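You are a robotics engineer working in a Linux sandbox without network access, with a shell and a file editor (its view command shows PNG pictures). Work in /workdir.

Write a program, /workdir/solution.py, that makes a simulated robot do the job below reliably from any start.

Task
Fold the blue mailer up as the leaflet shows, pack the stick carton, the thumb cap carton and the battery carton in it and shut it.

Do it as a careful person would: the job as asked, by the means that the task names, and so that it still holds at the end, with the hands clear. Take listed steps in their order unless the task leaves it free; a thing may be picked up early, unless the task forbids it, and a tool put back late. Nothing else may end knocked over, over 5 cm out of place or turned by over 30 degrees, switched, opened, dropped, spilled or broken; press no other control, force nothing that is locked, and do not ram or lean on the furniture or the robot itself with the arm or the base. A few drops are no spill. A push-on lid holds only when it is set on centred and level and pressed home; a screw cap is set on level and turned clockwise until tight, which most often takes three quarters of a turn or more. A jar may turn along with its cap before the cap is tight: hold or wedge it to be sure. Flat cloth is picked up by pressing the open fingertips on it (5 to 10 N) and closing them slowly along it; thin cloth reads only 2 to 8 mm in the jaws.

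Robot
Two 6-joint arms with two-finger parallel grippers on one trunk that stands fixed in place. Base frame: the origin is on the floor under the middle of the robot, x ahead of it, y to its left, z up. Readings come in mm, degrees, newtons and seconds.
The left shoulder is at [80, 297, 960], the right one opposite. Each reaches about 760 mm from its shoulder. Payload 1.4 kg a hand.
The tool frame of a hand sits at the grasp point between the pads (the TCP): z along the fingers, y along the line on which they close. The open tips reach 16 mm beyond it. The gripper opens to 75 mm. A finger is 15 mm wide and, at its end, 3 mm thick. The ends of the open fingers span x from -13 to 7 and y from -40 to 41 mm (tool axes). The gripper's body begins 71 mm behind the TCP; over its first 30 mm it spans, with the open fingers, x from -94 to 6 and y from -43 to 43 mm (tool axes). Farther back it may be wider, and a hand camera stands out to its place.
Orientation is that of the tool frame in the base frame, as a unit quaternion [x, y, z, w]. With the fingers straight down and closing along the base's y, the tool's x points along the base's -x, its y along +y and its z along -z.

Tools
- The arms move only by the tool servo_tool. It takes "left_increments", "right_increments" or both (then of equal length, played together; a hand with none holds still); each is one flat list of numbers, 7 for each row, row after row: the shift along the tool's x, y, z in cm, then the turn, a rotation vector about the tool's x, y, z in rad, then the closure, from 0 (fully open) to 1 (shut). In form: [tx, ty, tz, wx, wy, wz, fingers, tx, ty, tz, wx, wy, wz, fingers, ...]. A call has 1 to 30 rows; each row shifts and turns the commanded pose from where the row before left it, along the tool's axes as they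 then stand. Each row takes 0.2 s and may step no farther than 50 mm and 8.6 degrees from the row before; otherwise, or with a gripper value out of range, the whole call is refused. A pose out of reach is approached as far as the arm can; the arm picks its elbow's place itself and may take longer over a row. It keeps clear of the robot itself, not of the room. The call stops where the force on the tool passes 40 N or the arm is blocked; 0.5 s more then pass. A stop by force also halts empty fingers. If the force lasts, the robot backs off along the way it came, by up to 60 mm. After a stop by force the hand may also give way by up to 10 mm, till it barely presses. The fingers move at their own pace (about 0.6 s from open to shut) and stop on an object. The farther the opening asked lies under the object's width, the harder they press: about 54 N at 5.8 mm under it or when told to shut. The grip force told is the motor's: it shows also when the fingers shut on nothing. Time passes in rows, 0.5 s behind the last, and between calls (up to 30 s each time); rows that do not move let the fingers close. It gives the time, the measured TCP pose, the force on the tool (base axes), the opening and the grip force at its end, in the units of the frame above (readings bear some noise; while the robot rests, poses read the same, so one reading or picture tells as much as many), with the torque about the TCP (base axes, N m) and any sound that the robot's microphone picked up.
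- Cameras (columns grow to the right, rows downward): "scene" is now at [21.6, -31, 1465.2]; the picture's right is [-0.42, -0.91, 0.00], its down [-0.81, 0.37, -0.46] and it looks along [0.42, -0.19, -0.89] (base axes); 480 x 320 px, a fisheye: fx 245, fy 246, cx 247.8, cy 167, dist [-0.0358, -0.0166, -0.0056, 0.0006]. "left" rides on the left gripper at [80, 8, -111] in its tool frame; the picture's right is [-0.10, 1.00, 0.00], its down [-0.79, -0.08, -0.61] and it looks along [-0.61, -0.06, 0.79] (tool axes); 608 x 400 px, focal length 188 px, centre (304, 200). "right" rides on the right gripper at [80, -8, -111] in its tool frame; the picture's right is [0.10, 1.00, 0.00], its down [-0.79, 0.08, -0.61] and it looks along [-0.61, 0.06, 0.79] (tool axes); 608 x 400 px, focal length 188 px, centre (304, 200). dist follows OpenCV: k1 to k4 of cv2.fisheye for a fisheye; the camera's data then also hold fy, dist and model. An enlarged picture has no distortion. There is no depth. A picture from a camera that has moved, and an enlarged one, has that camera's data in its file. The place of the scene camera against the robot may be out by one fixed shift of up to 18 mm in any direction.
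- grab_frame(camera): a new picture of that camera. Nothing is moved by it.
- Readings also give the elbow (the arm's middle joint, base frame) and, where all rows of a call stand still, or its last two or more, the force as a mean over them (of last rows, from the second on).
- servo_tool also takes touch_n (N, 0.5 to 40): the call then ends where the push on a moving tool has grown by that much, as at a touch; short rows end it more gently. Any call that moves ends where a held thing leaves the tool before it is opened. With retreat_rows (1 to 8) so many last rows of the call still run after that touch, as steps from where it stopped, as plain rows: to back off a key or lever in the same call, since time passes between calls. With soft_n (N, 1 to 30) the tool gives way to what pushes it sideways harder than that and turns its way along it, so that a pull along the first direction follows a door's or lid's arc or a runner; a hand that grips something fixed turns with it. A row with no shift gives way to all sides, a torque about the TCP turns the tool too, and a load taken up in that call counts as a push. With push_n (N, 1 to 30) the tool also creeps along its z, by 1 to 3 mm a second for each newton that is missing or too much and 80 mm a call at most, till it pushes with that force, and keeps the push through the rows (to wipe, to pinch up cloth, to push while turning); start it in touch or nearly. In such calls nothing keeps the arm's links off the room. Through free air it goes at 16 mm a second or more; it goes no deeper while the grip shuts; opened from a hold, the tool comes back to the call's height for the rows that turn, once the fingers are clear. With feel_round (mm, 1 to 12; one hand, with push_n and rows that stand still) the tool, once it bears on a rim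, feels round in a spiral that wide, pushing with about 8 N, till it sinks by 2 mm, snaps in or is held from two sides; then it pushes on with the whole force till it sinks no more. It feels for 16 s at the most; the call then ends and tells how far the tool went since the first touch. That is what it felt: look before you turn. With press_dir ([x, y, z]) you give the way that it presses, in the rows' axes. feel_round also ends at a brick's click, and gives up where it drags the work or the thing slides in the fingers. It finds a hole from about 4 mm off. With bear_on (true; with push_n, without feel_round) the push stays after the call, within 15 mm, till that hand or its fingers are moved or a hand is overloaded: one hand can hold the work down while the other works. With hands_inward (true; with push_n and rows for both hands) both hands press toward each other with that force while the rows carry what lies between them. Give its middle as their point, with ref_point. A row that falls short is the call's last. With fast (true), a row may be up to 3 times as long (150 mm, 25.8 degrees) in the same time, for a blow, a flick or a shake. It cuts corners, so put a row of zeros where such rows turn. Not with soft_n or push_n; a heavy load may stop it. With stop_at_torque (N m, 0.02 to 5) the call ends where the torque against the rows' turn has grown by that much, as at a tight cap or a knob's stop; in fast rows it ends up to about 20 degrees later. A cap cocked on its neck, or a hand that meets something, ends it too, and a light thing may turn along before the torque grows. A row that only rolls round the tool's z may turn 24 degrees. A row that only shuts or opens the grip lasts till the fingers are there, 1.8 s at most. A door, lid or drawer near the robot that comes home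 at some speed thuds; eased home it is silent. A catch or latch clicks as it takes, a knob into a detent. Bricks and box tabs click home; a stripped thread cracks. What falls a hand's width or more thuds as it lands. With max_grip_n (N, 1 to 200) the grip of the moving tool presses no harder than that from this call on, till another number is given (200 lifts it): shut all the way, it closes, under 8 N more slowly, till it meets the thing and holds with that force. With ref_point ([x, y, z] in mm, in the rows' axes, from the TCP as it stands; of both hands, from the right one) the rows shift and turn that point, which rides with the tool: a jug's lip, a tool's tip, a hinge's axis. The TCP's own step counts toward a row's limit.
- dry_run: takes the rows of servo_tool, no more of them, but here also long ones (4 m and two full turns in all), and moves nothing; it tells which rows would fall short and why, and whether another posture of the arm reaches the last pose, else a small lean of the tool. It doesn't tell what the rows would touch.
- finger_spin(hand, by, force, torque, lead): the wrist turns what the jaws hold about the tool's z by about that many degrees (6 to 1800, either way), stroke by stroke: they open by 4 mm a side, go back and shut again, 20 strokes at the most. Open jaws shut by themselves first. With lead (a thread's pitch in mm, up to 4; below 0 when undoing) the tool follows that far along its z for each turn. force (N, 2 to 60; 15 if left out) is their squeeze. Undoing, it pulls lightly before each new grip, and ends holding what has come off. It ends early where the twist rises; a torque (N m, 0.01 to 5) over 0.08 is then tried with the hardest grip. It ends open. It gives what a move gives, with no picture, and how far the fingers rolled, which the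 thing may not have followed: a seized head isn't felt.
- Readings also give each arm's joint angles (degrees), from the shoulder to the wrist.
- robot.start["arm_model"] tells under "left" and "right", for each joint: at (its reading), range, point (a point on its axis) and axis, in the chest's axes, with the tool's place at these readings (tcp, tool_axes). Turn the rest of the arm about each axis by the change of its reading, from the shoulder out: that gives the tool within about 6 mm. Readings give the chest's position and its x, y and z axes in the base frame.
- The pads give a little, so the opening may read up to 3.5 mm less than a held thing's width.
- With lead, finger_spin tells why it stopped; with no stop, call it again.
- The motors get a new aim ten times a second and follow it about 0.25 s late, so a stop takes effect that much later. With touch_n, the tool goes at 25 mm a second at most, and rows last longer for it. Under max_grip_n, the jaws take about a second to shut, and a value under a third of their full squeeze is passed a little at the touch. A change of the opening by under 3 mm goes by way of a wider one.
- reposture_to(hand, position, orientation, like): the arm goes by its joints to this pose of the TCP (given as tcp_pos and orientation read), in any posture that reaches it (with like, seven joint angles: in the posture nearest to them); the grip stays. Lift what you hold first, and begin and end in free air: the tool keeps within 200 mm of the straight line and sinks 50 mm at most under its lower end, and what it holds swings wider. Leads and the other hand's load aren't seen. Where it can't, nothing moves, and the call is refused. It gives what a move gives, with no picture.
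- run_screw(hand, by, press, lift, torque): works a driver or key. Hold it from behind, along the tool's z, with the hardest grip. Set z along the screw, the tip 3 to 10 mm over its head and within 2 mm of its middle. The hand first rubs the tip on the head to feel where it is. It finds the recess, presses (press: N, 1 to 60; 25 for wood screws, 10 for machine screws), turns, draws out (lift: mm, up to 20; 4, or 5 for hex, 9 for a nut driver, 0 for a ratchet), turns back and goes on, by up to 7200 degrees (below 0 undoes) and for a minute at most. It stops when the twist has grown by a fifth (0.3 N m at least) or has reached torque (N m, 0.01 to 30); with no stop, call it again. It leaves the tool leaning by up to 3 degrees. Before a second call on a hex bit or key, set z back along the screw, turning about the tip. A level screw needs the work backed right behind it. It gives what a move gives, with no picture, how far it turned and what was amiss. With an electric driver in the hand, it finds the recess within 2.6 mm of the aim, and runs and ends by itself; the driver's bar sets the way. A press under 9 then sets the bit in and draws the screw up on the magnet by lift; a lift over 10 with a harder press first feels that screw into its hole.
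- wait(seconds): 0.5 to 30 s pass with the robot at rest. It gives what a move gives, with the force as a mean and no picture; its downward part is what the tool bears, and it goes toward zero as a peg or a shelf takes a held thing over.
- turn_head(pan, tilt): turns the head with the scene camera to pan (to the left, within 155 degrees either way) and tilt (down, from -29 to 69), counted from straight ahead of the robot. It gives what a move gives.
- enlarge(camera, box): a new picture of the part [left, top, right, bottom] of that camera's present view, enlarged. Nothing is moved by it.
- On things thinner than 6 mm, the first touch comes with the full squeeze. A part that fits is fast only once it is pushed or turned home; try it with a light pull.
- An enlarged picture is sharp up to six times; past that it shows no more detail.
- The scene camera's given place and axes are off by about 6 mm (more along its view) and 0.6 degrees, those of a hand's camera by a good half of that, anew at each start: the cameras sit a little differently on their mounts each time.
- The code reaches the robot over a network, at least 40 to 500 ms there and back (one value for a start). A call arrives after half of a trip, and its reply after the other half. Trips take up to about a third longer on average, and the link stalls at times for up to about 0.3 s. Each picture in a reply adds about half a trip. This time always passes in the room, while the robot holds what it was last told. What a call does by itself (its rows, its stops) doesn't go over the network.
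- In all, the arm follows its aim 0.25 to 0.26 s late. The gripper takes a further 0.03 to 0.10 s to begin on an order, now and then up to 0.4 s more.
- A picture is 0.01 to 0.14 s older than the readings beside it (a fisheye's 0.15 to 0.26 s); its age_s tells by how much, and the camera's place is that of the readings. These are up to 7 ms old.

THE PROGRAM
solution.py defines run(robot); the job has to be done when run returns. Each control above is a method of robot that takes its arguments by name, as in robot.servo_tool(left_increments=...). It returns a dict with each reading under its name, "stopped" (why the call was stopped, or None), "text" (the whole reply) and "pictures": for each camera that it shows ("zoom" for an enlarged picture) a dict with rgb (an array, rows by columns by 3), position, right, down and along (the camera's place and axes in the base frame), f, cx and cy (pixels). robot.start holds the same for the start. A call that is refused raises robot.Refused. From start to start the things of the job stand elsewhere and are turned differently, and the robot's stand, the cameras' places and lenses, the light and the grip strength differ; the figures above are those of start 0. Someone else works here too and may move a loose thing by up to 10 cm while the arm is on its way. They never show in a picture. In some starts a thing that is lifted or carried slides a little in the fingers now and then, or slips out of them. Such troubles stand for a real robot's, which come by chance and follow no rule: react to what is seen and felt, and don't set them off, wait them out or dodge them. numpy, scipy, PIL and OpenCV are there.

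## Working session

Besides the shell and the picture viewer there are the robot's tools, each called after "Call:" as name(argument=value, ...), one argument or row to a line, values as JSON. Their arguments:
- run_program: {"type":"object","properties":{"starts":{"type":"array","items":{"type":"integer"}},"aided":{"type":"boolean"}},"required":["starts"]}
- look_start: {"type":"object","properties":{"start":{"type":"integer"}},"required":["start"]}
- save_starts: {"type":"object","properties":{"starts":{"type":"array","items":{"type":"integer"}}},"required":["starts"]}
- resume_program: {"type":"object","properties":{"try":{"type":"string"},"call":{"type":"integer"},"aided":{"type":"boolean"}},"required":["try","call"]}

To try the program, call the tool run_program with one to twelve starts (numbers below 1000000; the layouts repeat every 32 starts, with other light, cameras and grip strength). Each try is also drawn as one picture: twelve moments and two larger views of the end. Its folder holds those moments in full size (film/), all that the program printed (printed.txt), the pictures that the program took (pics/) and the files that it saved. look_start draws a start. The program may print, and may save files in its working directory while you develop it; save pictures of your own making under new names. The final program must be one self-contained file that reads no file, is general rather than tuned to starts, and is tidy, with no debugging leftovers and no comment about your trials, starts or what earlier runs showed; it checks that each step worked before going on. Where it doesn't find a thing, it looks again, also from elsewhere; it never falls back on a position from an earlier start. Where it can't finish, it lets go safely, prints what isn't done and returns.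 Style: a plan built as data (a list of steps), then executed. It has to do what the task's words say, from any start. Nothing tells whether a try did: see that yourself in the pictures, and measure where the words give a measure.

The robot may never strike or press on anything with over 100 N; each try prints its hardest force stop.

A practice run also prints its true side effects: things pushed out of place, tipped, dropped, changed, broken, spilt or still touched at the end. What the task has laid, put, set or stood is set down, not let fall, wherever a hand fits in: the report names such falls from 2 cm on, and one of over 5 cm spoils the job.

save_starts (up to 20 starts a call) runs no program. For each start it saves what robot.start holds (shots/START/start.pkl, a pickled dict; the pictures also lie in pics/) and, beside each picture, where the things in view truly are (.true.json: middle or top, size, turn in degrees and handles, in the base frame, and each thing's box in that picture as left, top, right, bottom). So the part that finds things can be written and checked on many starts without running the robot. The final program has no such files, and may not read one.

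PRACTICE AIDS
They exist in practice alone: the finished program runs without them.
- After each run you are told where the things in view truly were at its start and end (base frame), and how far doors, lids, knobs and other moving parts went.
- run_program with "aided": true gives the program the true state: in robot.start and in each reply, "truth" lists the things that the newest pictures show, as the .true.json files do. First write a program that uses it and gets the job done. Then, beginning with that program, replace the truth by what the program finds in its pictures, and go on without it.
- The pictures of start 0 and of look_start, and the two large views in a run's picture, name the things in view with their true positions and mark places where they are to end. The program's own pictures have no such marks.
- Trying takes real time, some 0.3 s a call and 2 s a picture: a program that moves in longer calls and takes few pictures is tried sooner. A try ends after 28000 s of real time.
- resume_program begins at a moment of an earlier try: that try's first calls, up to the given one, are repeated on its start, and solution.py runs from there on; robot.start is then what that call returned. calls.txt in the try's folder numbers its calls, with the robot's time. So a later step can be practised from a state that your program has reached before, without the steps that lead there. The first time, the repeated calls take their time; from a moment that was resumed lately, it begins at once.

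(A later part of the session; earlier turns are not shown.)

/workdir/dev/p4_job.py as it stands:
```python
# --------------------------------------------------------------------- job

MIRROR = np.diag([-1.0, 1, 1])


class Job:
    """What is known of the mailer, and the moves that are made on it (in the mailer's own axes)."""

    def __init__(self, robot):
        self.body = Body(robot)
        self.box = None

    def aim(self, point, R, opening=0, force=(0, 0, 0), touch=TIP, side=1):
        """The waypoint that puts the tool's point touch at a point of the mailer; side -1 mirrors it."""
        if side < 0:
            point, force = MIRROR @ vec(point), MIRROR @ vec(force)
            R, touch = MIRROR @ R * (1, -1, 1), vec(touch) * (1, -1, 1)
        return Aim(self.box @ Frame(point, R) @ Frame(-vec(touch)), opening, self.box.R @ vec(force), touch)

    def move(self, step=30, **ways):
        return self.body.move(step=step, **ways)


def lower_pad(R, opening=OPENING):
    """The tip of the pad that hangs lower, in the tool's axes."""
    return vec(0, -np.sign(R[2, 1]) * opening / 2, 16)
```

```bash
cd /workdir && for s in 148 129; do echo "== $s"; awk '/^25 /{f=1} f' runs/108_start$s/log.txt | cut -c1-190; done
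```

```text
== 148
25 fold the left wing c358 2217s  M(400,19,0) 
      359 l take  [ 1. -1. -1.] F [ 1. -0.  1.] w0.0 M(401,19,0) 
      360 l take  [ 3. -2.  1.] F [ 3. -2. 13.] w0.0 M(401,19,0) 
      361 l bear_down  [ 6. -3. -3.] F [ 2. -4. 25.] w0.0 M(401,19,0) LIW=85 LWT=94
      362 r release  [-2.  0. -2.] F [-0. -1. -1.] w25.5 M(401,19,0) BW=87
    look 363 e(1,2,0) L=7/2
      365 r tip_lid  [-4. 14.  8.] F [0. 4. 2.] w0.0 M(401,19,0) L=39 TF=58
      366 r tip_lid  [-2. -1. -2.] F [-1. -1. -1.] w0.0 M(401,19,0) BW=91 L=13
      367 r look_from_side  [-2.  1.  2.] F [ 2.  2. -0.] w74.9 M(401,19,0) 
    look 369 e(2,2,-0) BW=89/91 L=18/13 TF=56/58
26 tip the lid forward c369 2307s  M(401,19,0) 
      370 l bear_down  [ 5. -3. -3.] F [ 4. -4. 24.] w0.0 M(401,18,0) 
  ! forced
      371 r tuck_in  [-7. 12. 10.] F [-2.  5.  2.] w74.9 M(401,18,0) L=50 TF=68
      372 r shut_lid  [ 4.  2. -1.] F [ 4. -2. 18.] w74.5 M(401,18,0) L=87 TF=45
      374 r shut_lid  [ 1.  2. -2.] F [-0.  1. -1.] w74.9 M(402,18,0) L=54 TF=50
      375 l release  [ 1. -1. -1.] F [-0. -0. -1.] w0.0 M(402,18,0) 
      376 l park  [-1. -0.  0.] F [-1. -0. -2.] w0.0 M(402,18,0) 
      377 r look_from_side  [-0.  0. -1.] F [1. 0. 1.] w74.9 M(402,18,0) 
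    look 379 e(-0,3,-0) BW=94/91 L=52/54 TF=57/50
  ! check 379 M(402,18,0) 
      380 r look_from_side  [-1.  0.  0.] F [ 1. -0.  2.] w74.9 M(402,18,0) 
    look 382 e(0,3,-1) BW=94/91 L=54/54 TF=48/50
  ! check 382 M(402,18,0) 
      383 l take  [ 1. -1. -1.] F [1. 0. 1.] w0.0 M(402,18,0) 
      384 l take  [ 2. -2.  1.] F [ 1. -1. 10.] w0.0 M(403,18,0) 
      385 l bear_down  [ 5. -4. -2.] F [ 3. -4. 25.] w0.0 M(403,18,0) 
      386 r bend_tuck  [-2.  2.  4.] F [ 1. -1.  2.] w3.4 M(387,11,-11) L=61 TF=7
      387 r bend_tuck  [  3.  -4. -11.] F [ 3. -4. -2.] w3.4 M(389,11,-10) t5 BW=87 L=4 TF=40
      388 r bend_tuck  [15.  4.  8.] F [ 2. -2.  4.] w3.0 M(392,10,-9) L=-16 TF=101
      389 r bend_tuck  [-2.  0.  2.] F [-2.  2.  0.] w30.0 M(394,10,-9) L=12 TF=46
      390 r park  [ 0.  7. -4.] F [-1. -0. -3.] w1.9 M(214,-363,270) t35 L=-14 TF=3
    look 391 e(-355,311,96) L=34/-14 TF=-3/3
      392 l bear_down  [ 46. -48. -61.] F [-0. -1. -1.] w0.0 M(214,-363,270) t35 
      393 l release  [-0. -1. -0.] F [ 0. -0. -1.] w0.0 M(214,-363,270) t35 
  ! failed 393 the fingertips have slid off the card ['shut_lid:1902', 'tip_lid:1847', 'take:917'] M(214,-363,270) t35 
      394 l back_off  [ 2. -2.  0.] F [-0. -1. -2.] w14.1 M(214,-363,270) t35 
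      395 l park  [-0. -0. -0.] F [-1. -2. -0.] w0.0 M(214,-363,270) t35 
   >> 396 heard: thud
      396 r look_from_side  [-0. -1. -2.] F [2. 5. 0.] w74.9 M(130,-413,-60) 
    look 398 e(1824,-178,-140) BW=105/85 L=64/-14 TF=40/3
  ! check 398 M(130,-413,-60) 
      400 l take  [542. 285. -72.] F [-3. -2. -1.] w0.0 M(130,-413,-60) 
      401 l take  [1080.  568.  -65.] F [ 2. -0.  9.] w0.0 M(130,-413,-60) 
      402 l bear_down  [1081.  568.  -66.] F [ 4.  1. 22.] w0.0 M(130,-413,-60) 
      403 l release  [1056.  567. -116.] F [-1. -1. -1.] w0.0 M(130,-413,-60) 
  ! failed 403 the fingertips have slid off the card ['shut_lid:1899', 'take:917', 'bear_down:933'] M(130,-413,-60) 
   >> 404 right hand out of reach, approached as far as the arm can: row 8 (row 8: joint 4 at its end (1 is at the shoulder); shor
      405 r park  [-1. -1.  1.] F [ 2. -0.  1.] w0.0 M(130,-413,-60) 
   >> 408 left hand out of reach, approached as far as the arm can: row 6 (row 6: joint 6 at its end (1 is at the shoulder); short
      409 l park  [ 1. -2. -1.] F [-1. -1.  1.] w0.0 M(130,-413,-60) 
      412 r park  [ 1.  2. -2.] F [-2. -1.  0.] w0.0 M(130,-413,-60) 
   >> 415 right hand out of reach, approached as far as the arm can: row 5 (row 5: joint 4 at its end (1 is at the shoulder); shor
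  ! failed 415 a pose was out of reach ['look_from_side:1831', '_go3:2133'] M(130,-413,-60) 
      416 r park  [ 1. -1.  1.] F [ 0. -3.  0.] w0.0 M(130,-413,-60) 
      419 l park  [ 4.  1. -7.] F [ 2.  1. -0.] w0.0 M(130,-413,-60) 
27 shut the lid c421 2572s a pose was out of reach M(130,-413,-60) 
== 129
25 fold the left wing c358 2019s  M(408,17,-1) 
      359 l take  [-1. -1. -2.] F [2. 2. 1.] w0.0 M(408,17,-1) 
      360 l take  [ 1. -2.  1.] F [ 0. -2. 10.] w0.0 M(408,17,-1) 
      361 l bear_down  [ 2. -6. -5.] F [ 2. -3. 25.] w0.0 M(408,17,-1) LIW=85 LWT=94
      362 r release  [ 0.  5. -1.] F [-1. -3. -1.] w25.2 M(408,17,-1) BW=88
    look 363 e(1,3,1) L=11/2
      365 r tip_lid  [-2. 19.  9.] F [-0.  3.  2.] w0.0 M(408,17,-1) L=34 TF=47
      366 r tip_lid  [-0.  4. -1.] F [ 0. -3. -2.] w0.0 M(408,17,-1) BW=91 L=8
      367 r look_from_side  [2. 5. 1.] F [-0.  1.  1.] w74.9 M(408,17,-1) 
    look 369 e(-1,3,-1) BW=87/91 L=17/8 TF=41/48
26 tip the lid forward c369 2094s  M(408,17,-1) 
      370 l bear_down  [ 2. -4. -5.] F [ 2. -4. 26.] w0.0 M(408,17,-1) 
  ! forced
      371 r tuck_in  [ 1. 16. 10.] F [-0.  3.  2.] w74.9 M(399,18,-8) L=40 TF=93
      372 r shut_lid  [ 1. 11. -4.] F [ 1. -0. 13.] w74.9 M(399,18,-8) L=86 TF=52
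      374 r shut_lid  [2. 8. 1.] F [ 0.  1. -3.] w74.9 M(399,17,-9) L=54
      375 l release  [ 1. -1. -3.] F [-1. -0. -2.] w0.0 M(399,17,-9) 
      376 l park  [-4. -3.  1.] F [-1.  1. -1.] w0.0 M(399,17,-9) 
      377 r look_from_side  [ 4.  8. -0.] F [ 1. -0.  1.] w74.9 M(399,17,-9) 
    look 379 e(-1,3,1) BW=94/91 L=53/54 TF=52/51
  ! check 379 M(399,17,-9) 
      380 r look_from_side  [2. 4. 0.] F [1. 1. 2.] w74.9 M(399,17,-9) 
    look 382 e(-1,2,1) BW=94/91 L=53/54 TF=49/51
  ! check 382 M(399,17,-9) 
      383 l take  [-2. -2. -3.] F [ 0. -0.  0.] w0.0 M(399,17,-9) 
      384 l take  [-1. -5.  0.] F [ 3. -3. 11.] w0.0 M(399,17,-9) 
      385 l bear_down  [ 1. -6. -3.] F [ 2. -4. 24.] w0.0 M(399,17,-9) 
      386 r bend_tuck  [-1.  7.  4.] F [ 1. -2.  2.] w2.5 M(403,17,-8) L=72 TF=1
      387 r bend_tuck  [ 1.  4. -3.] F [ 1. -3. -1.] w2.5 M(403,16,-8) BW=85 L=9 TF=38
      388 r bend_tuck  [1. 9. 3.] F [-1. -1.  4.] w2.5 M(403,16,-8) L=-20 TF=107
      389 r bend_tuck  [1. 6. 0.] F [-1.  1. -2.] w29.5 M(404,16,-8) L=8 TF=51
      390 r park  [-1.  2. -1.] F [-0. -0. -2.] w0.0 M(404,16,-8) 
    look 391 e(0,3,1) L=-6/8 TF=54/51
      392 l bear_down  [ 1. -2. -2.] F [ 1. -3. 24.] w0.0 M(404,16,-8) 
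    look 393 e(0,3,0) L=-6/8
      395 r tip_lid  [-1.  9.  1.] F [-2.  3.  1.] w0.0 M(404,16,-8) BW=91 L=47
      396 r tip_lid  [-1.  6.  2.] F [-2.  2.  0.] w0.0 M(404,16,-8) L=9
      397 r look_from_side  [-0.  7. -2.] F [0. 0. 1.] w74.9 M(404,16,-8) 
    look 399 e(-1,2,-0) BW=85/91 L=20/9 TF=45/51
      400 r tuck_in  [ 0.  7. -2.] F [ 1. -2. -1.] w67.7 M(404,16,-8) 
      401 r tuck_in  [ 5. 21.  1.] F [-2.  2.  2.] w44.6 M(404,16,-9) L=49
      402 r tuck_in  [ 4. 19.  2.] F [-1.  2.  1.] w39.6 M(404,16,-9) 
      403 r tuck_in  [ 3. 19.  6.] F [-0.  1.  3.] w39.6 M(404,16,-9) L=80
      404 r tuck_in  [ 3.  0. -8.] F [-2.  4.  1.] w74.9 M(404,16,-9) L=74
      405 r shut_lid  [ 5.  1. -4.] F [ 4. -3. 20.] w74.5 M(404,16,-9) L=87 TF=34
      407 r shut_lid  [2. 6. 1.] F [-0. -0. -1.] w74.9 M(406,16,-9) L=55 TF=39
      408 l release  [-0. -2. -1.] F [-1. -1. -2.] w0.0 M(406,16,-9) 
      409 l park  [-2. -0. -0.] F [-0. -1. -3.] w0.0 M(406,16,-9) 
      410 r look_from_side  [-1.  5. -1.] F [1. 1. 1.] w74.9 M(406,16,-9) 
    look 412 e(-1,2,-0) BW=94/91 L=52/55 TF=56/39
  ! check 412 M(406,16,-9) 
      413 r look_from_side  [-0.  5. -0.] F [ 0. -0.  1.] w74.9 M(406,16,-9) 
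    look 415 e(-0,2,-0) BW=94/91 L=54/55 TF=50/39
  ! check 415 M(406,16,-9) 
      416 l take  [ 0.  1. -3.] F [1. 0. 1.] w0.0 M(406,16,-9) 
      417 l take  [ 1. -2.  0.] F [ 1. -4. 10.] w0.0 M(406,16,-9) 
      418 l bear_down  [ 3. -4. -5.] F [ 2. -6. 25.] w0.0 M(406,16,-9) 
      419 r bend_tuck  [-3.  6.  2.] F [ 2. -2.  4.] w2.2 M(406,16,-9) L=69 TF=0
      420 r bend_tuck  [-0. -0. -8.] F [ 0. -2. -2.] w2.2 M(406,15,-9) BW=87 L=7 TF=36
      421 r bend_tuck  [-1.  8.  2.] F [ 2. -1.  4.] w2.2 M(404,16,-11) L=-21 TF=108
      422 r bend_tuck  [-1.  7.  1.] F [-2.  2.  0.] w30.2 M(410,14,-7) L=7 TF=48
      423 r park  [-1.  4. -2.] F [-1. -1. -3.] w0.0 M(410,14,-7) 
    look 424 e(0,4,-0) L=1/7 TF=48/48
      425 l bear_down  [ 2. -0. -3.] F [ 2. -4. 25.] w0.0 M(410,14,-8) 
    look 426 e(0,4,1) L=1/7
      428 r tip_lid  [-1.  7. -0.] F [-1.  3.  2.] w0.0 M(410,13,-8) BW=90 L=50
      429 r tip_lid  [-1.  4. -1.] F [-1.  2.  0.] w0.0 M(410,13,-8) L=10
      430 r look_from_side  [ 1.  7. -2.] F [0. 0. 2.] w74.9 M(410,13,-8) 
    look 432 e(-1,3,-1) BW=84/91 L=24/10 TF=37/48
      433 r tuck_in  [-0.  5. -4.] F [-0.  0. -2.] w70.9 M(411,13,-8) L=14
      434 r tuck_in  [ 5. 21.  1.] F [-1.  2.  1.] w44.6 M(411,13,-8) L=50
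      435 r tuck_in  [ 5. 19.  1.] F [-2.  2.  2.] w39.6 M(411,13,-8) 
      436 r tuck_in  [ 5. 17.  7.] F [-1.  1.  2.] w39.6 M(411,13,-8) L=80
      437 r tuck_in  [ 2.  0. -7.] F [-1.  4.  1.] w74.9 M(411,13,-8) L=73
      438 r shut_lid  [ 6. -2. -3.] F [ 5. -3. 20.] w74.5 M(411,13,-8) L=87 TF=34
      440 r shut_lid  [-1.  6. -3.] F [-1.  2. -2.] w74.9 M(412,13,-8) L=55 TF=40
      441 l release  [-1. -1. -2.] F [-1.  1. -2.] w0.0 M(412,13,-8) 
      442 l park  [-2. -2. -0.] F [-0. -0. -1.] w0.0 M(412,13,-8) 
      443 r look_from_side  [ 0.  4. -2.] F [ 0. -1.  2.] w74.9 M(412,13,-8) 
    look 445 e(-1,2,0) BW=94/91 L=56/55 TF=42/40
  ! check 445 M(412,13,-8) 
      446 r look_from_side  [-1.  5. -1.] F [0. 1. 1.] w74.9 M(412,13,-8) 
    look 448 e(-1,2,0) BW=93/91 L=57/55 TF=40/40
  ! check 448 M(412,13,-8) 
      449 l take  [-1.  1. -2.] F [-1.  0.  1.] w0.0 M(412,13,-8) 
      450 l take  [ 0. -2.  0.] F [ 2. -2.  9.] w0.0 M(412,13,-8) 
      451 l bear_down  [ 1. -3. -2.] F [ 2. -4. 25.] w0.0 M(412,13,-8) 
      452 r bend_tuck  [-4.  8.  4.] F [ 1. -1.  0.] w2.5 M(412,13,-8) L=72 TF=-1
      453 r bend_tuck  [-1.  2. -7.] F [ 2. -3. -2.] w2.5 M(413,12,-8) BW=87 L=9 TF=37
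      454 r bend_tuck  [-1.  7.  3.] F [-0. -1.  4.] w2.5 M(413,12,-8) L=-19 TF=105
      455 r bend_tuck  [0. 5. 1.] F [-3.  1. -1.] w29.5 M(413,12,-8) L=10 TF=48
      456 r park  [-2.  4. -2.] F [-1. -1. -1.] w0.0 M(413,12,-8) 
    look 457 e(-0,3,0) L=-4/10 TF=53/48
      458 l bear_down  [ 1. -2. -2.] F [ 2. -4. 25.] w0.0 M(413,12,-8) 
    look 459 e(1,3,0) L=-3/10
      461 r tip_lid  [-1.  6. -2.] F [-2.  2.  1.] w0.0 M(413,12,-8) L=57
      462 r tip_lid  [-1.  5. -2.] F [0. 1. 0.] w0.0 M(413,12,-8) L=15
      463 r look_from_side  [-2.  6. -1.] F [1. 1. 2.] w74.9 M(414,11,-8) 
    look 465 e(-0,3,-1) BW=89/88 L=15/15 TF=45/48
      466 r tuck_in  [ 1.  8. -4.] F [-0. -0.  0.] w68.8 M(414,11,-8) 
      467 r tuck_in  [ 5. 20. -1.] F [-1.  2.  1.] w44.6 M(414,11,-9) L=56
      468 r tuck_in  [ 5. 18. -0.] F [-2.  2.  1.] w39.2 M(414,11,-9) 
      469 r tuck_in  [ 4. 17.  4.] F [ 0. -0.  4.] w39.2 M(414,11,-9) L=86
      470 r tuck_in  [  4.   1. -10.] F [-1.  3.  1.] w74.5 M(414,11,-9) L=78
      471 r shut_lid  [ 7.  1. -4.] F [ 6. -4. 19.] w74.2 M(414,11,-9) L=90 TF=18
      473 r shut_lid  [-1.  8. -3.] F [ 1.  0. -2.] w74.5 M(415,11,-9) L=57 TF=32
      474 l release  [-2. -0. -2.] F [-0. -0. -2.] w0.0 M(415,11,-9) 
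      475 l park  [-5. -2.  2.] F [-2. -1. -2.] w0.0 M(415,11,-9) 
      476 r look_from_side  [ 1.  6. -2.] F [0. 0. 2.] w74.5 M(415,11,-9) 
    look 478 e(-0,2,1) BW=91/89 L=61/57 TF=44/32
  ! check 478 M(415,11,-9) 
27 shut the lid c478 2797s its check failed M(415,11,-9) 
```

```bash
cd /workdir && sed -n '/^def bend_tuck/,$p' src/p6_fold.py; cat src/p7_plan.py
```

```text
def bend_tuck(job, first, rest):
    """Pinch the tuck flap, the lid standing at first and the flap at rest; lean the lid back and bend the flap far over."""
    hand, wide = job.right, 60 if rest else 40

    def by_tuck(lid, tuck, opening=0, back=0, force=0):
        wall, slant = np.interp(lid, (0, 14), (job.angles["back"], 90)), np.interp(tuck, (0, 100), (46, 80))
        slope = np.clip(lid + tuck + wall - 90, 0, 65 if lid > 20 else 90)
        R = lid_frame(slope).R @ tool_axes((-cos(slant), -sin(slant), 0), X)
        return hand.aim(tuck_frame(lid, tuck, wall)((38, 254.9, 1.5)) - back * R[:, 2], R, opening,
                        force * vec(0, cos(lid), sin(lid)))

    def bending(tuck):
        lid = np.interp(tuck, (0, 40, 112), (first, min(first, -8), -35))
        return by_tuck(lid, tuck, force=2.4 * springs(tuck) + 2.8 * springs(-lid))

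    hand.go(hand.reach([by_tuck(first, rest, wide, 55).shifted(job.box.R @ X * 20), by_tuck(first, rest, wide, 45)])
            + [by_tuck(first, rest, wide).slowly(10)]
            + [by_tuck(first, rest, opening) for opening in (25, 12, 0, 0, 0)], grip=FULL_GRIP)
    if not hand.pinches():
        raise Failed("the fingers have not got the tuck flap")
    if rest:
        hand.go([by_tuck(lid, rest, force=1.5 * resistance(first - lid)) for lid in np.arange(first, -8, -5)], step=12)
    hand.go([bending(tuck) for tuck in (*range(rest + 5, 111, 5), 112, 112)])
    hand.go([by_tuck(*angles) for angles in np.linspace((-35, 112), (14, 57), 12)]
            + [by_tuck(4, 57, opening) for opening in (0, 30, 30, 30)] + [by_tuck(4, 57, 30, 50)])
    hand.park()
    job.angles.update({"lid": 2, "tuck": 57})
    job.look({**LEANING, "tuck": (0, 100)})


def fold_tuck(job):
    job.left.take(FRONT_CORNER)
    carry_mailer(job, job.left, closing_station(job), LEANING)
    bend_tuck(job, max(job.angles["lid"], -25), 0)


def fold_wing(job, hand):
    """Push a wing of the lid round with one pad and squeeze it against the lid."""
    def pushing(angle, force=0, gap=0, shift=STILL):
        along, out = vec(cos(angle), -sin(angle), 0), vec(sin(angle), cos(angle), 0)
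        gap += np.interp(angle, (0, 30, 90, 120), (9, 4, 1.5, 1.5))
        point = vec(76.7, 51.5, 103) + np.interp(angle, (90, 150), (38, 34)) * along + gap * out + shift
        opening = np.interp(angle, (20, 80), (10, 56))
        if angle > 80:
            opening = min(opening, np.interp(angle, (90, 115), (90, 53.5)) - point[1])
        R = turned(ALONG, y=64, z=np.interp(angle, (0, 110), (-8, -3)))
        return hand.aim(point, R, opening, -force * out, (0, opening / 2, 16))

    def effort(angle):
        return 0.5 + 3.75 * resistance(angle) * np.interp(angle, (100, 135), (1, 0.4))

    steady(job, hand, FRONT_CORNER, LEANING, closing_station)
    hand.go(hand.reach([pushing(0, gap=18, shift=(50, 0, 70)), pushing(0, gap=18, shift=40 * X), pushing(0, gap=18)])
            + [pushing(angle, effort(angle) * (angle > 0)) for angle in range(0, 91, 5)], grip=FULL_GRIP)
    hand.go([pushing(angle, effort(angle)) for angle in range(95, 161, 5)], step=12)
    job.body.wait(6)
    hand.go([pushing(angle) for angle in range(150, 89, -10)] + [pushing(88, gap=25), pushing(88, gap=70)])
    name = f"{hand.name} wing"
    job.angles[name] = 92
    job.look({**LEANING, name: (0, 120)})


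def lid_slope(job):
    """How far the lid has come over from the upright."""
    return job.angles["back"] + job.angles["lid"] - 90


def look_from_side(job):
    """See with the right hand's camera, level with the top of the lid, how the lid and its flap stand."""
    hand = job.right
    hand.free()
    beside = hand.aim((130, 0, 108 + 85 * cos(np.clip(lid_slope(job), 25, 90))), turned(ALONG, y=62), OPENING)
    hand.go(hand.reach([beside.shifted(job.box.R @ vec(25, 0, 25)), beside, beside]), grip=FULL_GRIP)
    view = job.body.picture("right")
    card, fingertips = view.card(), int(view.project(hand.arm.tool(TIP))[1]) - 12
    card[:fingertips] = view.blueness()[:fingertips]
    job.look(SHUTTING, [(view, card)])


def tip_lid(job):
    """Push the lid half over with the shut fingers, so that it stays leaning forward."""
    hand = job.right

    def pushing(lid, force=0, gap=0, shift=STILL):
        frame = lid_frame(lid, np.interp(lid, (0, 20), (85, 90)))
        return hand.aim(frame((20, 197, -gap)) + shift, turned(ALONG, y=35, x=np.interp(lid, (0, 40), (0, 10))), 0,
                        force * frame.R[:, 2], (5, 3, 16))

    job.left.take(ON_RIM)
    hand.free()
    job.look(LEANING)
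    hand.go(hand.reach([pushing(0, gap=24, shift=shift) for shift in ((130, 0, 40), (40, 0, 35), STILL)])
            + [pushing(lid, 2.6 * resistance(lid)) for lid in (*range(0, 59, 4), 58)], step=16)
    hand.go([pushing(lid) for lid in (50, 40, 30)] + [pushing(24, gap=16), pushing(24, gap=20, shift=(110, 0, 50))])
    job.angles.update({"back": 88, "lid": 28})
    look_from_side(job)


def on_lid(hand, lid, opening=OPENING, pitch=0, force=0, up=0):
    """The rear fingertip on the lid, the line of the two fingertips sloping by pitch."""
    frame = lid_frame(lid)
    return hand.aim(frame((20, 190.9, -up)), spanning_axes(pitch), opening, force * frame.R[:, 2], (7, -opening / 2, 16))


def spanning_axes(pitch):
    return turned(ALONG, y=np.interp(pitch, (-50, -20, 10), (65, 54, 36)), x=pitch,
                  z=np.interp(pitch, (-50, -10), (-15, 0)))


def tuck_in(job):
    """Span lid and tuck flap, and bring them over with the flap squeezed in, till it is inside the front wall."""
    hand = job.right

    def spanning(lid, tuck, opening=None, up=0):
        front, rear = tuck_frame(lid, tuck)((20, 264.9, 0)), lid_frame(lid)((20, 190.9, 0))
        pitch = heading((rear - front)[1:])
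        onward = np.interp(lid, (33, 60), (-0.6 - restraint, 0.4 - restraint / 2))
        force = np.clip((tuck - rest) / 45, 0, 1) * lid_frame(lid).R @ vec(0, -3.8, onward)
        return hand.aim((front + rear) / 2 + up * turn(X * pitch) @ Z, spanning_axes(pitch),
                        opening or np.linalg.norm(rear - front), force, HEEL)

    lid, rest, restraint = lid_slope(job), job.angles["tuck"], 0
    hand.go(hand.reach([spanning(lid, rest, OPENING, up).shifted(job.box.R @ X * aside)
                        for up, aside in ((16, 100), (16, 50), (10, 0))])
            + [spanning(lid, rest, OPENING).slowly(8), spanning(lid, rest), spanning(lid, rest + 6)], grip=FULL_GRIP)
    hand.go([spanning(*angles) for angles in np.linspace((lid, rest + 8), (32, 100), 9)]
            + [spanning(33, angle) for angle in (104, 108, 112, 112)], step=12)
    restraint = np.clip((hand.miss() @ lid_frame(33).R[:, 2] - 4) / 8, 0, 1.2)
    hand.go([spanning(33, angle) for angle in (112, 114, 117, 120, 123, 123, 123)], step=12)
    hand.go([spanning(angle, 123) for angle in range(36, 61, 3)], step=12)
    hand.go([on_lid(hand, lid, opening, pitch, 3)
             for lid, opening, pitch in ((61, 38, 16), (62, 37, 6), (64, 38, -4), (66, 42, -10), (68, 60, -10),
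                                         (70, OPENING, -6))], step=12)


def shut_lid(job):
    """Tuck the flap in unless it is in already, and press the lid down till it stays.

    A lid that has come far over with its flap outside is first opened again."""
    hand = job.right
    job.left.take(ON_RIM)
    if 42 < lid_slope(job) < 68 and job.angles["tuck"] < 75:
        bend_tuck(job, lid_slope(job), 45)
        tip_lid(job)
    first = lid_slope(job)
    if first <= 42:
        tuck_in(job)
    else:
        hand.go(hand.reach([on_lid(hand, min(first, 86), pitch=-6, up=up) for up in (70, 15)]), grip=FULL_GRIP)
    hand.go([on_lid(hand, lid, pitch=-6, force=5).slowly(6) for lid in range(int(max(first, 70)), 91, 4)]
            + [on_lid(hand, 90, pitch=-6, force=14)] * 3)
    job.body.wait(30)
    hand.go([on_lid(hand, 90, pitch=-6), on_lid(hand, 90, pitch=-6, up=15).slowly(), on_lid(hand, 90, pitch=-6, up=100)])
    job.angles.update({"back": 90, "lid": 86, "tuck": 90})
    job.left.park()
    look_from_side(job)


# ---------------------------------------------------------------- the plan

ATTEMPTS = 4


class Step:
    """One step of the plan.

    An action raises Failed if it sees or feels that it has not worked; check, if there is one, tests the outcome.
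    Before another attempt, review takes a fresh look at whatever the failed one may have changed."""

    def __init__(self, name, action, check, review):
        self.name, self.action, self.check, self.review = name, action, check, review


def make_plan(job):
    right, left = job.right, job.left

    def step(name, action, *arguments, check=None, review=lambda: None):
        return Step(name, lambda: action(job, *arguments), check, review)

    def fold(name, panel, least, action, *arguments, **doubts):
        return step(name, action, *arguments, check=lambda: job.angles[panel] >= least,
                    review=lambda: job.look({panel: (-30, 120), **doubts}))

    def roll(hand, hold, clicks):
        return step(f"roll the {hand.name} wall over", roll_side, hand, hold, check=lambda: job.body.clicks >= clicks,
                    review=lambda: job.look({f"{hand.name} {part}": (0, 110) for part in ("wall", "top", "inner")}))

    def packing(word, number):
        return step(f"pack the {word} carton", pack, number, check=lambda: len(job.packed) > number,
                    review=lambda: note_packed(job))

    return [
        step("find the blank", survey),
        step("calibrate the hands", calibrate_hands, OUTLOOKS[:4], check=lambda: calibrated(job)),
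        step("clear the cartons away", clear_cartons),
        step("lay the blank square", slide_blank, check=lambda: job.is_at(flat_station(job), 20, 6),
             review=job.look_at_blank),
        step("calibrate the hands at the work", calibrate_hands, OUTLOOKS, check=lambda: calibrated(job)),
        step("lift the front wall's edge", lift_front, review=job.look),
        step("raise the front wall", raise_front, review=lambda: review_front(job)),
        fold("fold the back wall up", "back", 52, fold_back),
        step("fold the front wall up", overfold_front, review=lambda: job.look({"back": (40, 95)})),
        *(fold(f"fold the {hand.name} {wall} ear in", f"{hand.name} {wall} ear", 55, fold_ear, hand, wall)
          for hand in (right, left) for wall in ("back", "front")),
        fold("loosen the left side flap", "left wall", 14, loosen_side, left, FRONT_END),
        step("set the back wall upright", raise_back, right,
             check=lambda: right.hold is BACK_EAR and job.angles["back"] >= 80,
             review=lambda: job.look({"back": (40, 100), "right back ear": (30, 120)})),
        roll(left, BACK_EAR, 1),
        fold("loosen the right side flap", "right wall", 14, loosen_side, right, SIDE_WALL),
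        roll(right, SIDE_WALL, 2),
        step("open the box wide", open_wide, review=lambda: job.look(LEANING)),
        step("stand the box for packing", stand_for_packing, check=lambda: job.is_at(packing_station(job), 20, 8),
             review=lambda: job.look(LEANING)),
        *(packing(word, number) for number, word in enumerate(("first", "second", "third"))),
        fold("fold the tuck flap", "tuck", 40, fold_tuck, **LEANING),
        *(fold(f"fold the {hand.name} wing", f"{hand.name} wing", 70, fold_wing, hand) for hand in (right, left)),
        step("tip the lid forward", tip_lid, check=lambda: lid_slope(job) >= 12, review=lambda: look_from_side(job)),
        step("shut the lid", shut_lid, check=lambda: lid_slope(job) >= 84, review=lambda: look_from_side(job)),
        step("take the hands away", lambda job: [hand.park() for hand in job.hands]),
    ]


def perform(job, step):
    """Try a step till its check passes; the reason if it never does."""
    for attempt in range(ATTEMPTS):
        try:
            for hand in job.hands:
                if not hand.hold:
                    hand.free()
            if attempt:
                step.review()
                if step.check and step.check():
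                    return None
            step.action()
            if not step.check or step.check():
                return None
            reason = "its check failed"
        except (Failed, ValueError) as failure:
            reason = str(failure)
            recover(job, let_go=attempt > 0)
    return reason


def recover(job, let_go=False):
    """Bring the hands that hold nothing, or both, out of the work."""
    if job.carried:
        try:
            put_back(job)
        except Failed:
            pass
    for hand in job.hands:
        if let_go or not hand.hold or not (hand.hold.thickness and hand.pinches(hand.hold.thickness)):
            for action in (hand.release, hand.back_off, hand.park)[not let_go:]:
                try:
                    action()
                except Failed:
                    continue


def run(robot):
    job = Job(robot)
    plan = make_plan(job)
    for number, step in enumerate(plan):
        reason = perform(job, step)
        if reason:
            recover(job, let_go=True)
            print(f"Could not {step.name}: {reason}.")
            print("Not done:", ", ".join(later.name for later in plan[number:]))
            return
    print("The mailer is folded, packed and shut.")
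```

```bash
cd /workdir && for s in 131 152; do echo "== $s"; awk '/^25 /{f=1} f' runs/108_start$s/log.txt | cut -c1-150 | head -52; done; sed -n '/def park/,/def back_off/p' src/p4_job.py | head -60
```

```text
== 131
25 fold the left wing c336 1816s  M(404,20,3) 
      337 l take  [ 1. -0.  1.] F [0. 0. 1.] w0.0 M(404,20,3) 
      338 l take  [ 3. -4.  0.] F [ 3. -1.  8.] w0.0 M(404,20,3) 
      339 l bear_down  [ 4. -8. -4.] F [ 2. -2. 24.] w0.0 M(404,20,3) 
      340 r release  [ 2.  0. -0.] F [-1. -1. -2.] w25.6 M(404,20,3) BW=88
    look 341 e(-0,3,0) L=4/-3
      343 r tip_lid  [-1. 12.  8.] F [-0.  4.  2.] w0.0 M(404,20,3) L=38 TF=50
      344 r tip_lid  [ 3.  1. -1.] F [-1.  3. -0.] w0.0 M(404,20,2) BW=91 L=14
      345 r look_from_side  [4. 2. 2.] F [1. 2. 0.] w74.9 M(404,20,2) 
    look 347 e(0,3,0) BW=89/91 L=20/14 TF=46/50
26 tip the lid forward c347 1897s  M(404,20,2) 
      348 l bear_down  [ 3. -8. -5.] F [ 2. -3. 24.] w0.0 M(404,20,2) 
  ! forced
      349 r tuck_in  [-3. 10. 10.] F [-0.  3.  2.] w74.9 M(405,19,2) L=53 TF=63
      350 r shut_lid  [ 7. -3. -2.] F [ 2. -1. 18.] w74.5 M(405,19,2) L=87 TF=43
      352 r shut_lid  [ 5.  2. -1.] F [ 1. -2. -2.] w74.9 M(405,20,2) L=54
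      353 l release  [-0. -2.  2.] F [ 0. -0. -2.] w0.0 M(405,19,2) 
      354 l park  [ 1. -0. -0.] F [-1. -1. -2.] w0.0 M(405,19,2) 
      355 r look_from_side  [ 4.  1. -1.] F [0. 0. 1.] w74.9 M(405,19,2) 
    look 357 e(-1,2,0) BW=94/91 L=49/54 TF=69/45
  ! check 357 M(405,19,2) 
      358 r look_from_side  [3. 1. 2.] F [1. 1. 0.] w74.9 M(405,19,2) 
    look 360 e(-1,2,0) BW=94/91 L=52/54 TF=57/45
  ! check 360 M(405,19,2) 
      361 l take  [-1. -1.  2.] F [ 0. -1.  1.] w0.0 M(405,19,2) 
      362 l take  [ 2. -4.  0.] F [ 0. -1.  7.] w0.0 M(405,19,2) 
      363 l bear_down  [ 2. -8. -3.] F [ 1. -2. 23.] w0.0 M(405,19,2) 
      364 r bend_tuck  [2. 3. 4.] F [ 2. -3.  2.] w2.9 M(407,19,3) L=71 TF=2
      365 r bend_tuck  [ 5. -0. -3.] F [ 3. -3.  0.] w2.9 M(407,19,3) BW=85 L=13 TF=37
      366 r bend_tuck  [5. 4. 5.] F [-1. -1.  4.] w2.9 M(407,19,3) L=-19 TF=106
      367 r bend_tuck  [3. 1. 1.] F [-1.  1. -2.] w29.9 M(407,19,3) L=9 TF=50
      368 r park  [ 2. -1. -2.] F [-2. -1. -1.] w0.0 M(407,19,3) 
    look 369 e(-0,3,0) L=-4/9 TF=52/50
      370 l bear_down  [ 1. -7. -3.] F [ 2. -0. 22.] w0.0 M(407,19,3) 
    look 371 e(-0,3,0) L=-4/9
      373 r tip_lid  [1. 3. 0.] F [-1.  4. -0.] w0.0 M(408,19,3) L=51
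      374 r tip_lid  [ 3.  2. -1.] F [-1. -1. -1.] w0.0 M(408,19,3) BW=91 L=12
      375 r look_from_side  [3. 1. 1.] F [1. 2. 0.] w74.9 M(408,19,3) 
    look 377 e(0,2,-1) BW=86/91 L=23/12 TF=42/50
      378 r tuck_in  [3. 1. 1.] F [-1. -2.  0.] w68.8 M(408,18,3) 
      379 r tuck_in  [ 8. 14.  1.] F [-1.  2.  1.] w45.0 M(408,18,3) L=52
      380 r tuck_in  [ 8. 14.  2.] F [0. 1. 2.] w39.6 M(408,18,3) 
      381 r tuck_in  [ 7. 12.  7.] F [1. 1. 3.] w39.6 M(408,18,3) L=80
      382 r tuck_in  [ 5. -6. -7.] F [-1.  5.  1.] w74.9 M(408,18,3) L=75
      383 r shut_lid  [ 7. -6. -2.] F [ 3. -2. 19.] w74.5 M(408,18,3) L=87 TF=35
      385 r shut_lid  [ 3.  2. -1.] F [ 0. -0. -1.] w74.9 M(409,18,3) L=54 TF=39
      386 l release  [0. 2. 1.] F [-0. -0. -1.] w0.0 M(409,18,3) 
      387 l park  [-1. -3.  2.] F [-0.  0. -1.] w0.0 M(409,18,3) 
      388 r look_from_side  [ 2.  2. -2.] F [1. 1. 1.] w74.9 M(409,18,3) 
    look 390 e(-1,2,-0) BW=94/91 L=53/54 TF=60/39
  ! check 390 M(409,18,3) 
      391 r look_from_side  [1. 1. 2.] F [ 1.  3. -0.] w74.9 M(409,18,3) 
== 152
25 fold the left wing c301 2092s  M(398,17,0) 
      302 l take  [2. 0. 3.] F [1. 1. 1.] w0.0 M(398,18,0) 
      303 l take  [ 6. -3. -0.] F [ 0. -1.  7.] w0.0 M(398,18,0) 
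      304 l bear_down  [ 8. -5. -3.] F [ 3. -3. 22.] w0.0 M(398,18,0) 
      305 r release  [-3. -3. -3.] F [-1. -0. -2.] w24.4 M(398,17,0) 
    look 306 e(0,2,2) L=8/-1
      308 r tip_lid  [-5.  8.  5.] F [0. 3. 2.] w0.0 M(398,17,0) L=46 TF=55
      309 r tip_lid  [-1. -3. -4.] F [-1. -1. -2.] w0.0 M(398,17,0) L=22
      310 r look_from_side  [-3. -3.  0.] F [1. 2. 1.] w74.8 M(398,17,0) 
    look 312 e(-0,2,2) BW=88/91 L=28/22 TF=52/55
26 tip the lid forward c312 2179s  M(398,17,0) 
      313 l bear_down  [ 7. -6. -3.] F [ 0. -3. 22.] w0.0 M(398,17,0) 
  ! forced
      314 r tuck_in  [-8.  8.  8.] F [-1.  2.  2.] w75.0 M(398,17,0) L=55
      315 r shut_lid  [ 1. -2. -1.] F [ 4. -2. 19.] w74.4 M(398,17,0) L=87 TF=40
      317 r shut_lid  [-1. -3. -0.] F [-1.  3.  0.] w74.8 M(399,17,0) L=54 TF=46
      318 l release  [ 4. -1.  3.] F [-1. -1. -2.] w0.0 M(399,17,0) 
      319 l park  [ 4. -1.  3.] F [-1. -2. -1.] w0.0 M(399,17,0) 
      320 r look_from_side  [-2. -3. -3.] F [ 0. -0.  1.] w74.8 M(399,17,0) 
    look 322 e(-1,3,-0) BW=94/91 L=53/54 TF=56/46
  ! check 322 M(399,17,0) 
      323 r look_from_side  [-3. -4. -2.] F [-0. -1.  1.] w74.8 M(399,17,0) 
    look 325 e(-0,2,0) BW=94/91 L=55/54 TF=49/46
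  ! check 325 M(399,17,0) 
      326 l take  [ 4. -0.  2.] F [0. 1. 0.] w0.0 M(399,17,0) 
      327 l take  [ 7. -4.  0.] F [ 2. -2.  7.] w0.0 M(399,17,0) 
      328 l bear_down  [ 8. -6. -3.] F [ 1. -1. 22.] w0.0 M(399,17,0) 
      329 r bend_tuck  [-2. -0.  3.] F [ 2. -1.  2.] w2.8 M(381,9,-13) t3 L=74 TF=0
      330 r bend_tuck  [ 1. -1. -2.] F [ 2. -3.  1.] w2.6 M(386,8,-10) t8 L=9 TF=40
      331 r bend_tuck  [15.  1. 13.] F [ 3. -2.  5.] w2.6 M(396,10,-5) t3 L=-6 TF=95
      332 r bend_tuck  [-4. -4.  2.] F [-1.  2. -0.] w29.6 M(399,11,-3) L=18 TF=40
      333 r park  [-3. -3. -5.] F [-2. -3. -2.] w0.0 M(399,11,-4) L=13
    look 334 e(-0,3,1) L=9/13 TF=41/41
      335 l bear_down  [ 6. -2. -4.] F [ 1. -1. 19.] w0.0 M(399,11,-4) 
    look 336 e(-0,3,1) L=8/13
      338 r tip_lid  [-3. -3. -2.] F [-1.  3.  2.] w0.0 M(399,11,-4) L=57
      339 r tip_lid  [-4. -3.  1.] F [-0.  0. -1.] w0.0 M(399,11,-4) L=20
      340 r look_from_side  [-3. -5. -0.] F [ 0. -1.  2.] w74.8 M(399,11,-4) 
    look 342 e(0,2,1) BW=88/91 L=26/20 TF=38/41
      343 r tuck_in  [-3. -4. -2.] F [ 1. -2. -0.] w69.8 M(399,11,-4) L=24
      344 r tuck_in  [ 3.  4. -2.] F [-1.  2.  1.] w45.2 M(399,11,-4) L=59
      345 r tuck_in  [1. 9. 1.] F [-1.  3.  1.] w39.2 M(399,11,-4) L=55
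      346 r tuck_in  [1. 8. 7.] F [-0.  2.  3.] w39.2 M(399,11,-4) L=81
      347 r tuck_in  [-0. -7. -7.] F [1. 2. 2.] w75.0 M(399,11,-4) L=75
      348 r shut_lid  [ 4. -7. -2.] F [ 6. -3. 21.] w74.4 M(399,11,-4) L=88 TF=24
      350 r shut_lid  [-3. -4. -1.] F [ 0.  0. -1.] w75.0 M(400,12,-4) L=55 TF=30
      351 l release  [ 1. -1.  5.] F [-1. -1. -2.] w0.0 M(400,11,-4) 
      352 l park  [ 2. -0.  4.] F [-0.  1. -0.] w0.0 M(400,11,-4) 
      353 r look_from_side  [-2. -4. -2.] F [-0. -0.  2.] w75.0 M(400,11,-4) 
    look 355 e(-1,2,1) BW=94/91 L=55/54 TF=46/30
  ! check 355 M(400,11,-4) 
      356 r look_from_side  [-3. -4. -2.] F [1. 0. 0.] w75.0 M(400,11,-4) 
    def parking(self):
        return self.arm.swing(Aim(Frame((270, -400 * self.side, 970), tool_axes(-Z, -X))))

    def park(self):
        self.release()
        way = self.parking()
        if np.linalg.norm(way[-1].tool.p - self.arm.aim.tool.p) > 0.1:
            self.go(way)
        if not self.arm.sure:
            self.job.body.find_command(self.name)

    def free(self):
        """Let go, and be ready for exact work."""
        self.release()
        if not self.arm.sure:
            self.park()

    def holding(self, force=0, shift=STILL, opening=None, **angles):
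        hold = self.hold
        if opening is None:
            opening = 0 if hold.thickness else hold.opening
        return self.aim(hold.point + shift, turned(hold.R, **angles), opening, -force * Z, hold.touch)

    def pinches(self, thickness=BOARD):
        return thickness - 2.2 < self.arm.opening < thickness + 2.5

    def begin(self, hold):
        self.hold, self.anchor = hold, self.job.box

    def take(self, hold):
        """Take this hold, unless the hand has it, and bear down."""
        if self.hold is not hold:
            self.free()
            self.begin(hold)
            way = self.reach([self.holding(0, shift, hold.opening) for shift in hold.way])
            if hold.narrow:
                self.go(way + way[-1:], grip=FULL_GRIP)
                self.anchor = Frame(self.anchor(self.miss() * (-self.side, -1, 0)), self.anchor.R)
                way = [self.holding(0, hold.way[-1])]
            if hold.thickness:
                way += [self.holding(opening=hold.opening).slowly(10)]
                way += [self.holding(opening=width) for width in (25, 12, 0, 0, 0)]
            else:
                way += [self.holding(2).slowly(), self.holding(5)]
            self.go(way, grip=FULL_GRIP)
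        self.bear_down()

    def relieve(self, hold, doubts=()):
        """Have the other hand take this hold, so that this hand is free."""
        self.other.take(hold)
        if self.hold:
            self.free()
            self.job.look(doubts)

    def bear_down(self):
        if self.hold.thickness and not self.pinches(self.hold.thickness):
            self.release()
            raise Failed("the fingers have not got the card")
        self.go([self.holding(self.hold.force)])
        if not self.hold.thickness and self.miss()[2] < -20:
```

```bash
cd /workdir && cat src/p4_job.py; ls runs/108_start129/pics | tail -40
```

```text
# ------------------------------------------------------- hands at the work

ALONG, ACROSS = tool_axes(-Z, X), tool_axes(-Z, -Y)
HEEL = vec(7, 0, 16)
STILL = np.zeros(3)
FULL_GRIP = 200


def turned(R, **angles):
    """Tool axes turned about the mailer's axes, one after the other."""
    for axis, angle in angles.items():
        R = turn(np.eye(3)["xyz".index(axis)] * angle) @ R
    return R


class Hold:
    """A way of holding the mailer down: a pinch on a panel this thick or, with no thickness, a press.

    The hand comes by the shifts in way. Over a narrow spot it corrects its aim before it lands."""

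    def __init__(self, point, R, force, opening, thickness=0, touch=TIP, way=((0, 0, 100), (0, 0, 12)), narrow=False):
        self.point, self.R, self.force, self.touch = vec(point), R, force, vec(touch)
        self.opening, self.thickness, self.way = opening, thickness, [vec(shift) for shift in way]
        self.narrow = narrow


class Hand:
    """One hand at work on the mailer. Poses are written for the right hand and mirrored for the left."""

    def __init__(self, job, name):
        self.job, self.name, self.side = job, name, SIDES[name]
        self.arm, self.hold, self.anchor = job.body.arms[name], None, None

    @property
    def other(self):
        return self.job.left if self.side > 0 else self.job.right

    def aim(self, point, R, opening=0, force=STILL, touch=TIP):
        """The waypoint that puts the tool's point touch at a point of the mailer."""
        if self.side < 0:
            point, force = MIRROR @ vec(point), MIRROR @ vec(force)
            R, touch = MIRROR @ R * (1, -1, 1), vec(touch) * (1, -1, 1)
        box = self.anchor or self.job.box
        return Aim(box @ Frame(point, R) @ Frame(-vec(touch)), opening, box.R @ vec(force), touch)

    def go(self, aims, step=30, grip=None):
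        self.job.body.move({self.name: aims}, step, grip)

    def reach(self, aims):
        """These waypoints, with a swing through the air to the first."""
        return self.arm.swing(aims[0]) + aims[1:]

    def miss(self):
        """How far the fingertips are from where they are to be, in the axes that poses are written in."""
        aim = self.arm.aim
        return (self.arm.tool(aim.touch) - aim.tool(aim.touch)) @ self.job.box.R * (self.side, 1, 1)

    def parking(self):
        return self.arm.swing(Aim(Frame((270, -400 * self.side, 970), tool_axes(-Z, -X))))

    def park(self):
        self.release()
        way = self.parking()
        if np.linalg.norm(way[-1].tool.p - self.arm.aim.tool.p) > 0.1:
            self.go(way)
        if not self.arm.sure:
            self.job.body.find_command(self.name)

    def free(self):
        """Let go, and be ready for exact work."""
        self.release()
        if not self.arm.sure:
            self.park()

    def holding(self, force=0, shift=STILL, opening=None, **angles):
        hold = self.hold
        if opening is None:
            opening = 0 if hold.thickness else hold.opening
        return self.aim(hold.point + shift, turned(hold.R, **angles), opening, -force * Z, hold.touch)

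    def pinches(self, thickness=BOARD):
        return thickness - 2.2 < self.arm.opening < thickness + 2.5

    def begin(self, hold):
        self.hold, self.anchor = hold, self.job.box

    def take(self, hold):
        """Take this hold, unless the hand has it, and bear down."""
        if self.hold is not hold:
            self.free()
            self.begin(hold)
            way = self.reach([self.holding(0, shift, hold.opening) for shift in hold.way])
            if hold.narrow:
                self.go(way + way[-1:], grip=FULL_GRIP)
                self.anchor = Frame(self.anchor(self.miss() * (-self.side, -1, 0)), self.anchor.R)
                way = [self.holding(0, hold.way[-1])]
            if hold.thickness:
                way += [self.holding(opening=hold.opening).slowly(10)]
                way += [self.holding(opening=width) for width in (25, 12, 0, 0, 0)]
            else:
                way += [self.holding(2).slowly(), self.holding(5)]
            self.go(way, grip=FULL_GRIP)
        self.bear_down()

    def relieve(self, hold, doubts=()):
        """Have the other hand take this hold, so that this hand is free."""
        self.other.take(hold)
        if self.hold:
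            self.free()
            self.job.look(doubts)

    def bear_down(self):
        if self.hold.thickness and not self.pinches(self.hold.thickness):
            self.release()
            raise Failed("the fingers have not got the card")
        self.go([self.holding(self.hold.force)])
        if not self.hold.thickness and self.miss()[2] < -20:
            self.release()
            raise Failed("the fingertips have slid off the card")

    def release(self):
        if self.hold:
            opening = self.hold.thickness + 22 if self.hold.thickness else None
            way = [self.holding()] * 2 + [self.holding(opening=opening)] * 3 * bool(opening)
            way += [self.holding(0, shift, opening) for shift in self.hold.way[::-1]]
            self.hold = self.anchor = None
            self.go(way, grip=FULL_GRIP)

    def follow(self, box):
        """Tie a pinch to where the mailer is seen, keeping the spot of the panel that the fingers are on."""
        self.anchor = box
        aim = self.holding()
        offset = self.arm.tool(aim.touch) - aim.tool(aim.touch)
        offset[2] = np.clip(offset[2], 0, 8)
        offset -= aim.tool.R[:, 1] * (offset @ aim.tool.R[:, 1])
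        self.anchor = Frame(box.p + offset, box.R)

    def back_off(self):
        """After a step that went wrong: open a little, draw back along the fingers and rise."""
        self.hold = self.anchor = None
        tool = self.arm.tool
        if tool.p[2] > self.job.table.height + 200:
            return
        here = Aim(tool, min(OPENING, self.arm.opening + 14))
        back = here.shifted(-50 * tool.R[:, 2])
        self.go([here] * 3 + [back.slowly(12), back.shifted(Z * 70)], grip=FULL_GRIP)


class Job:
    """The robot and what it knows of the table, the mailer and the cartons."""

    def __init__(self, robot):
        self.body = Body(robot)
        self.right, self.left = Hand(self, "right"), Hand(self, "left")
        self.hands = (self.right, self.left)
        self.table, self.box, self.home = Table(USUAL_TABLE), None, STILL
        self.angles = dict.fromkeys(PANELS, 0.0)
        self.cartons = [Carton("stick carton", "orange", (62, 36, 17)),
                        Carton("thumb cap carton", "green", (52, 40, 16)),
                        Carton("battery carton", "white", (56, 36, 16))]
        self.packed, self.carried, self.curled = [], None, set()
        self.work_area, self.backdrop, self.head_poses = None, None, itertools.cycle(HEAD_POSES)

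    def together(self, way, step=30):
        self.body.move({hand.name: way(hand) for hand in self.hands}, step)

    def station(self, x, y, from_front, from_right):
        """A place for the mailer: this far from the robot, or as much farther as the table's edges ask for."""
        return level_frame(max(x + self.home[0], self.table.front + from_front),
                           max(y + self.home[1], self.table.right + from_right), self.table.height, -90)

    def is_at(self, station, reach, angle):
        return (np.linalg.norm(self.box.p - station.p) < reach
                and abs(turn_of(self.box.R @ station.R.T)[2]) < angle)

    def look_at_blank(self):
        """Find the flat blank. Its known size and its lying level correct the head's camera."""
        for attempt in range(3):
            if attempt or self.box is None:
                self.box = self.table.find_blank(self.body.picture("scene"))
            if self.box is not None:
                view = self.body.close_up(self.box((0, 60, 0)), 290)
                seen, _, count = fit_flat(view, self.box)
                if count > 250:
                    self.box = level_frame(*seen.p[:2], self.table.height, heading(seen.R[:, 0]))
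                    self.body.correct_head(self.box @ seen.inverse())
                    view.frame = self.box @ seen.inverse() @ view.frame
                    self.backdrop = view.as_backdrop(self.box)
                    return
        raise Failed("the flat blank is not in sight")

    def look(self, doubts=(), others=()):
        """See where the mailer stands and how the panels named in doubts, each with its range, are folded."""
        view = self.body.close_up(self.box((0, 40, 40)), 250)
        self.box, self.angles = fit_mailer([(view, view.card(self.backdrop)), *others], self.box, self.angles,
                                           dict(doubts))
        for hand in self.hands:
            if hand.hold and hand.hold.thickness:
                hand.follow(self.box)

    def look_for(self, carton):
        """Find a carton on the table."""
        near = self.table.find_carton(self.body.picture("scene"), carton)
        carton.frame = None if near is None else carton.fit(self.body.close_up(near, 130), near, self.table)
        for place in LOOKOUTS:
            if carton.frame is None:
                self.right.go(self.right.reach([Aim(Frame(place, tool_axes(lean(20, 25), -X)))] * 2))
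                view = self.body.picture("right")
                near = self.table.find_carton(view, carton)
                carton.frame = None if near is None else carton.fit(view, near, self.table)
                self.right.park()
        if carton.frame is None:
            raise Failed(f"the {carton.name} is not in sight")


USUAL_TABLE = 740.0
HEAD_POSES = ((3, 62), (3, 56), (25, 58), (-20, 58))
LOOKOUTS = ((470, -170, 930), (560, -90, 930), (380, -250, 930))


448_right.json
448_right.png
449_zoom.json
449_zoom.png
462_right.json
462_right.png
463_zoom.json
463_zoom.png
465_right.json
465_right.png
466_zoom.json
466_zoom.png
475_zoom.json
475_zoom.png
477_zoom.json
477_zoom.png
483_right.json
483_right.png
484_zoom.json
484_zoom.png
497_right.json
497_right.png
498_zoom.json
498_zoom.png
500_right.json
500_right.png
501_zoom.json
501_zoom.png
510_zoom.json
510_zoom.png
512_zoom.json
512_zoom.png
517_right.json
517_right.png
518_zoom.json
518_zoom.png
531_right.json
531_right.png
532_zoom.json
532_zoom.png
```

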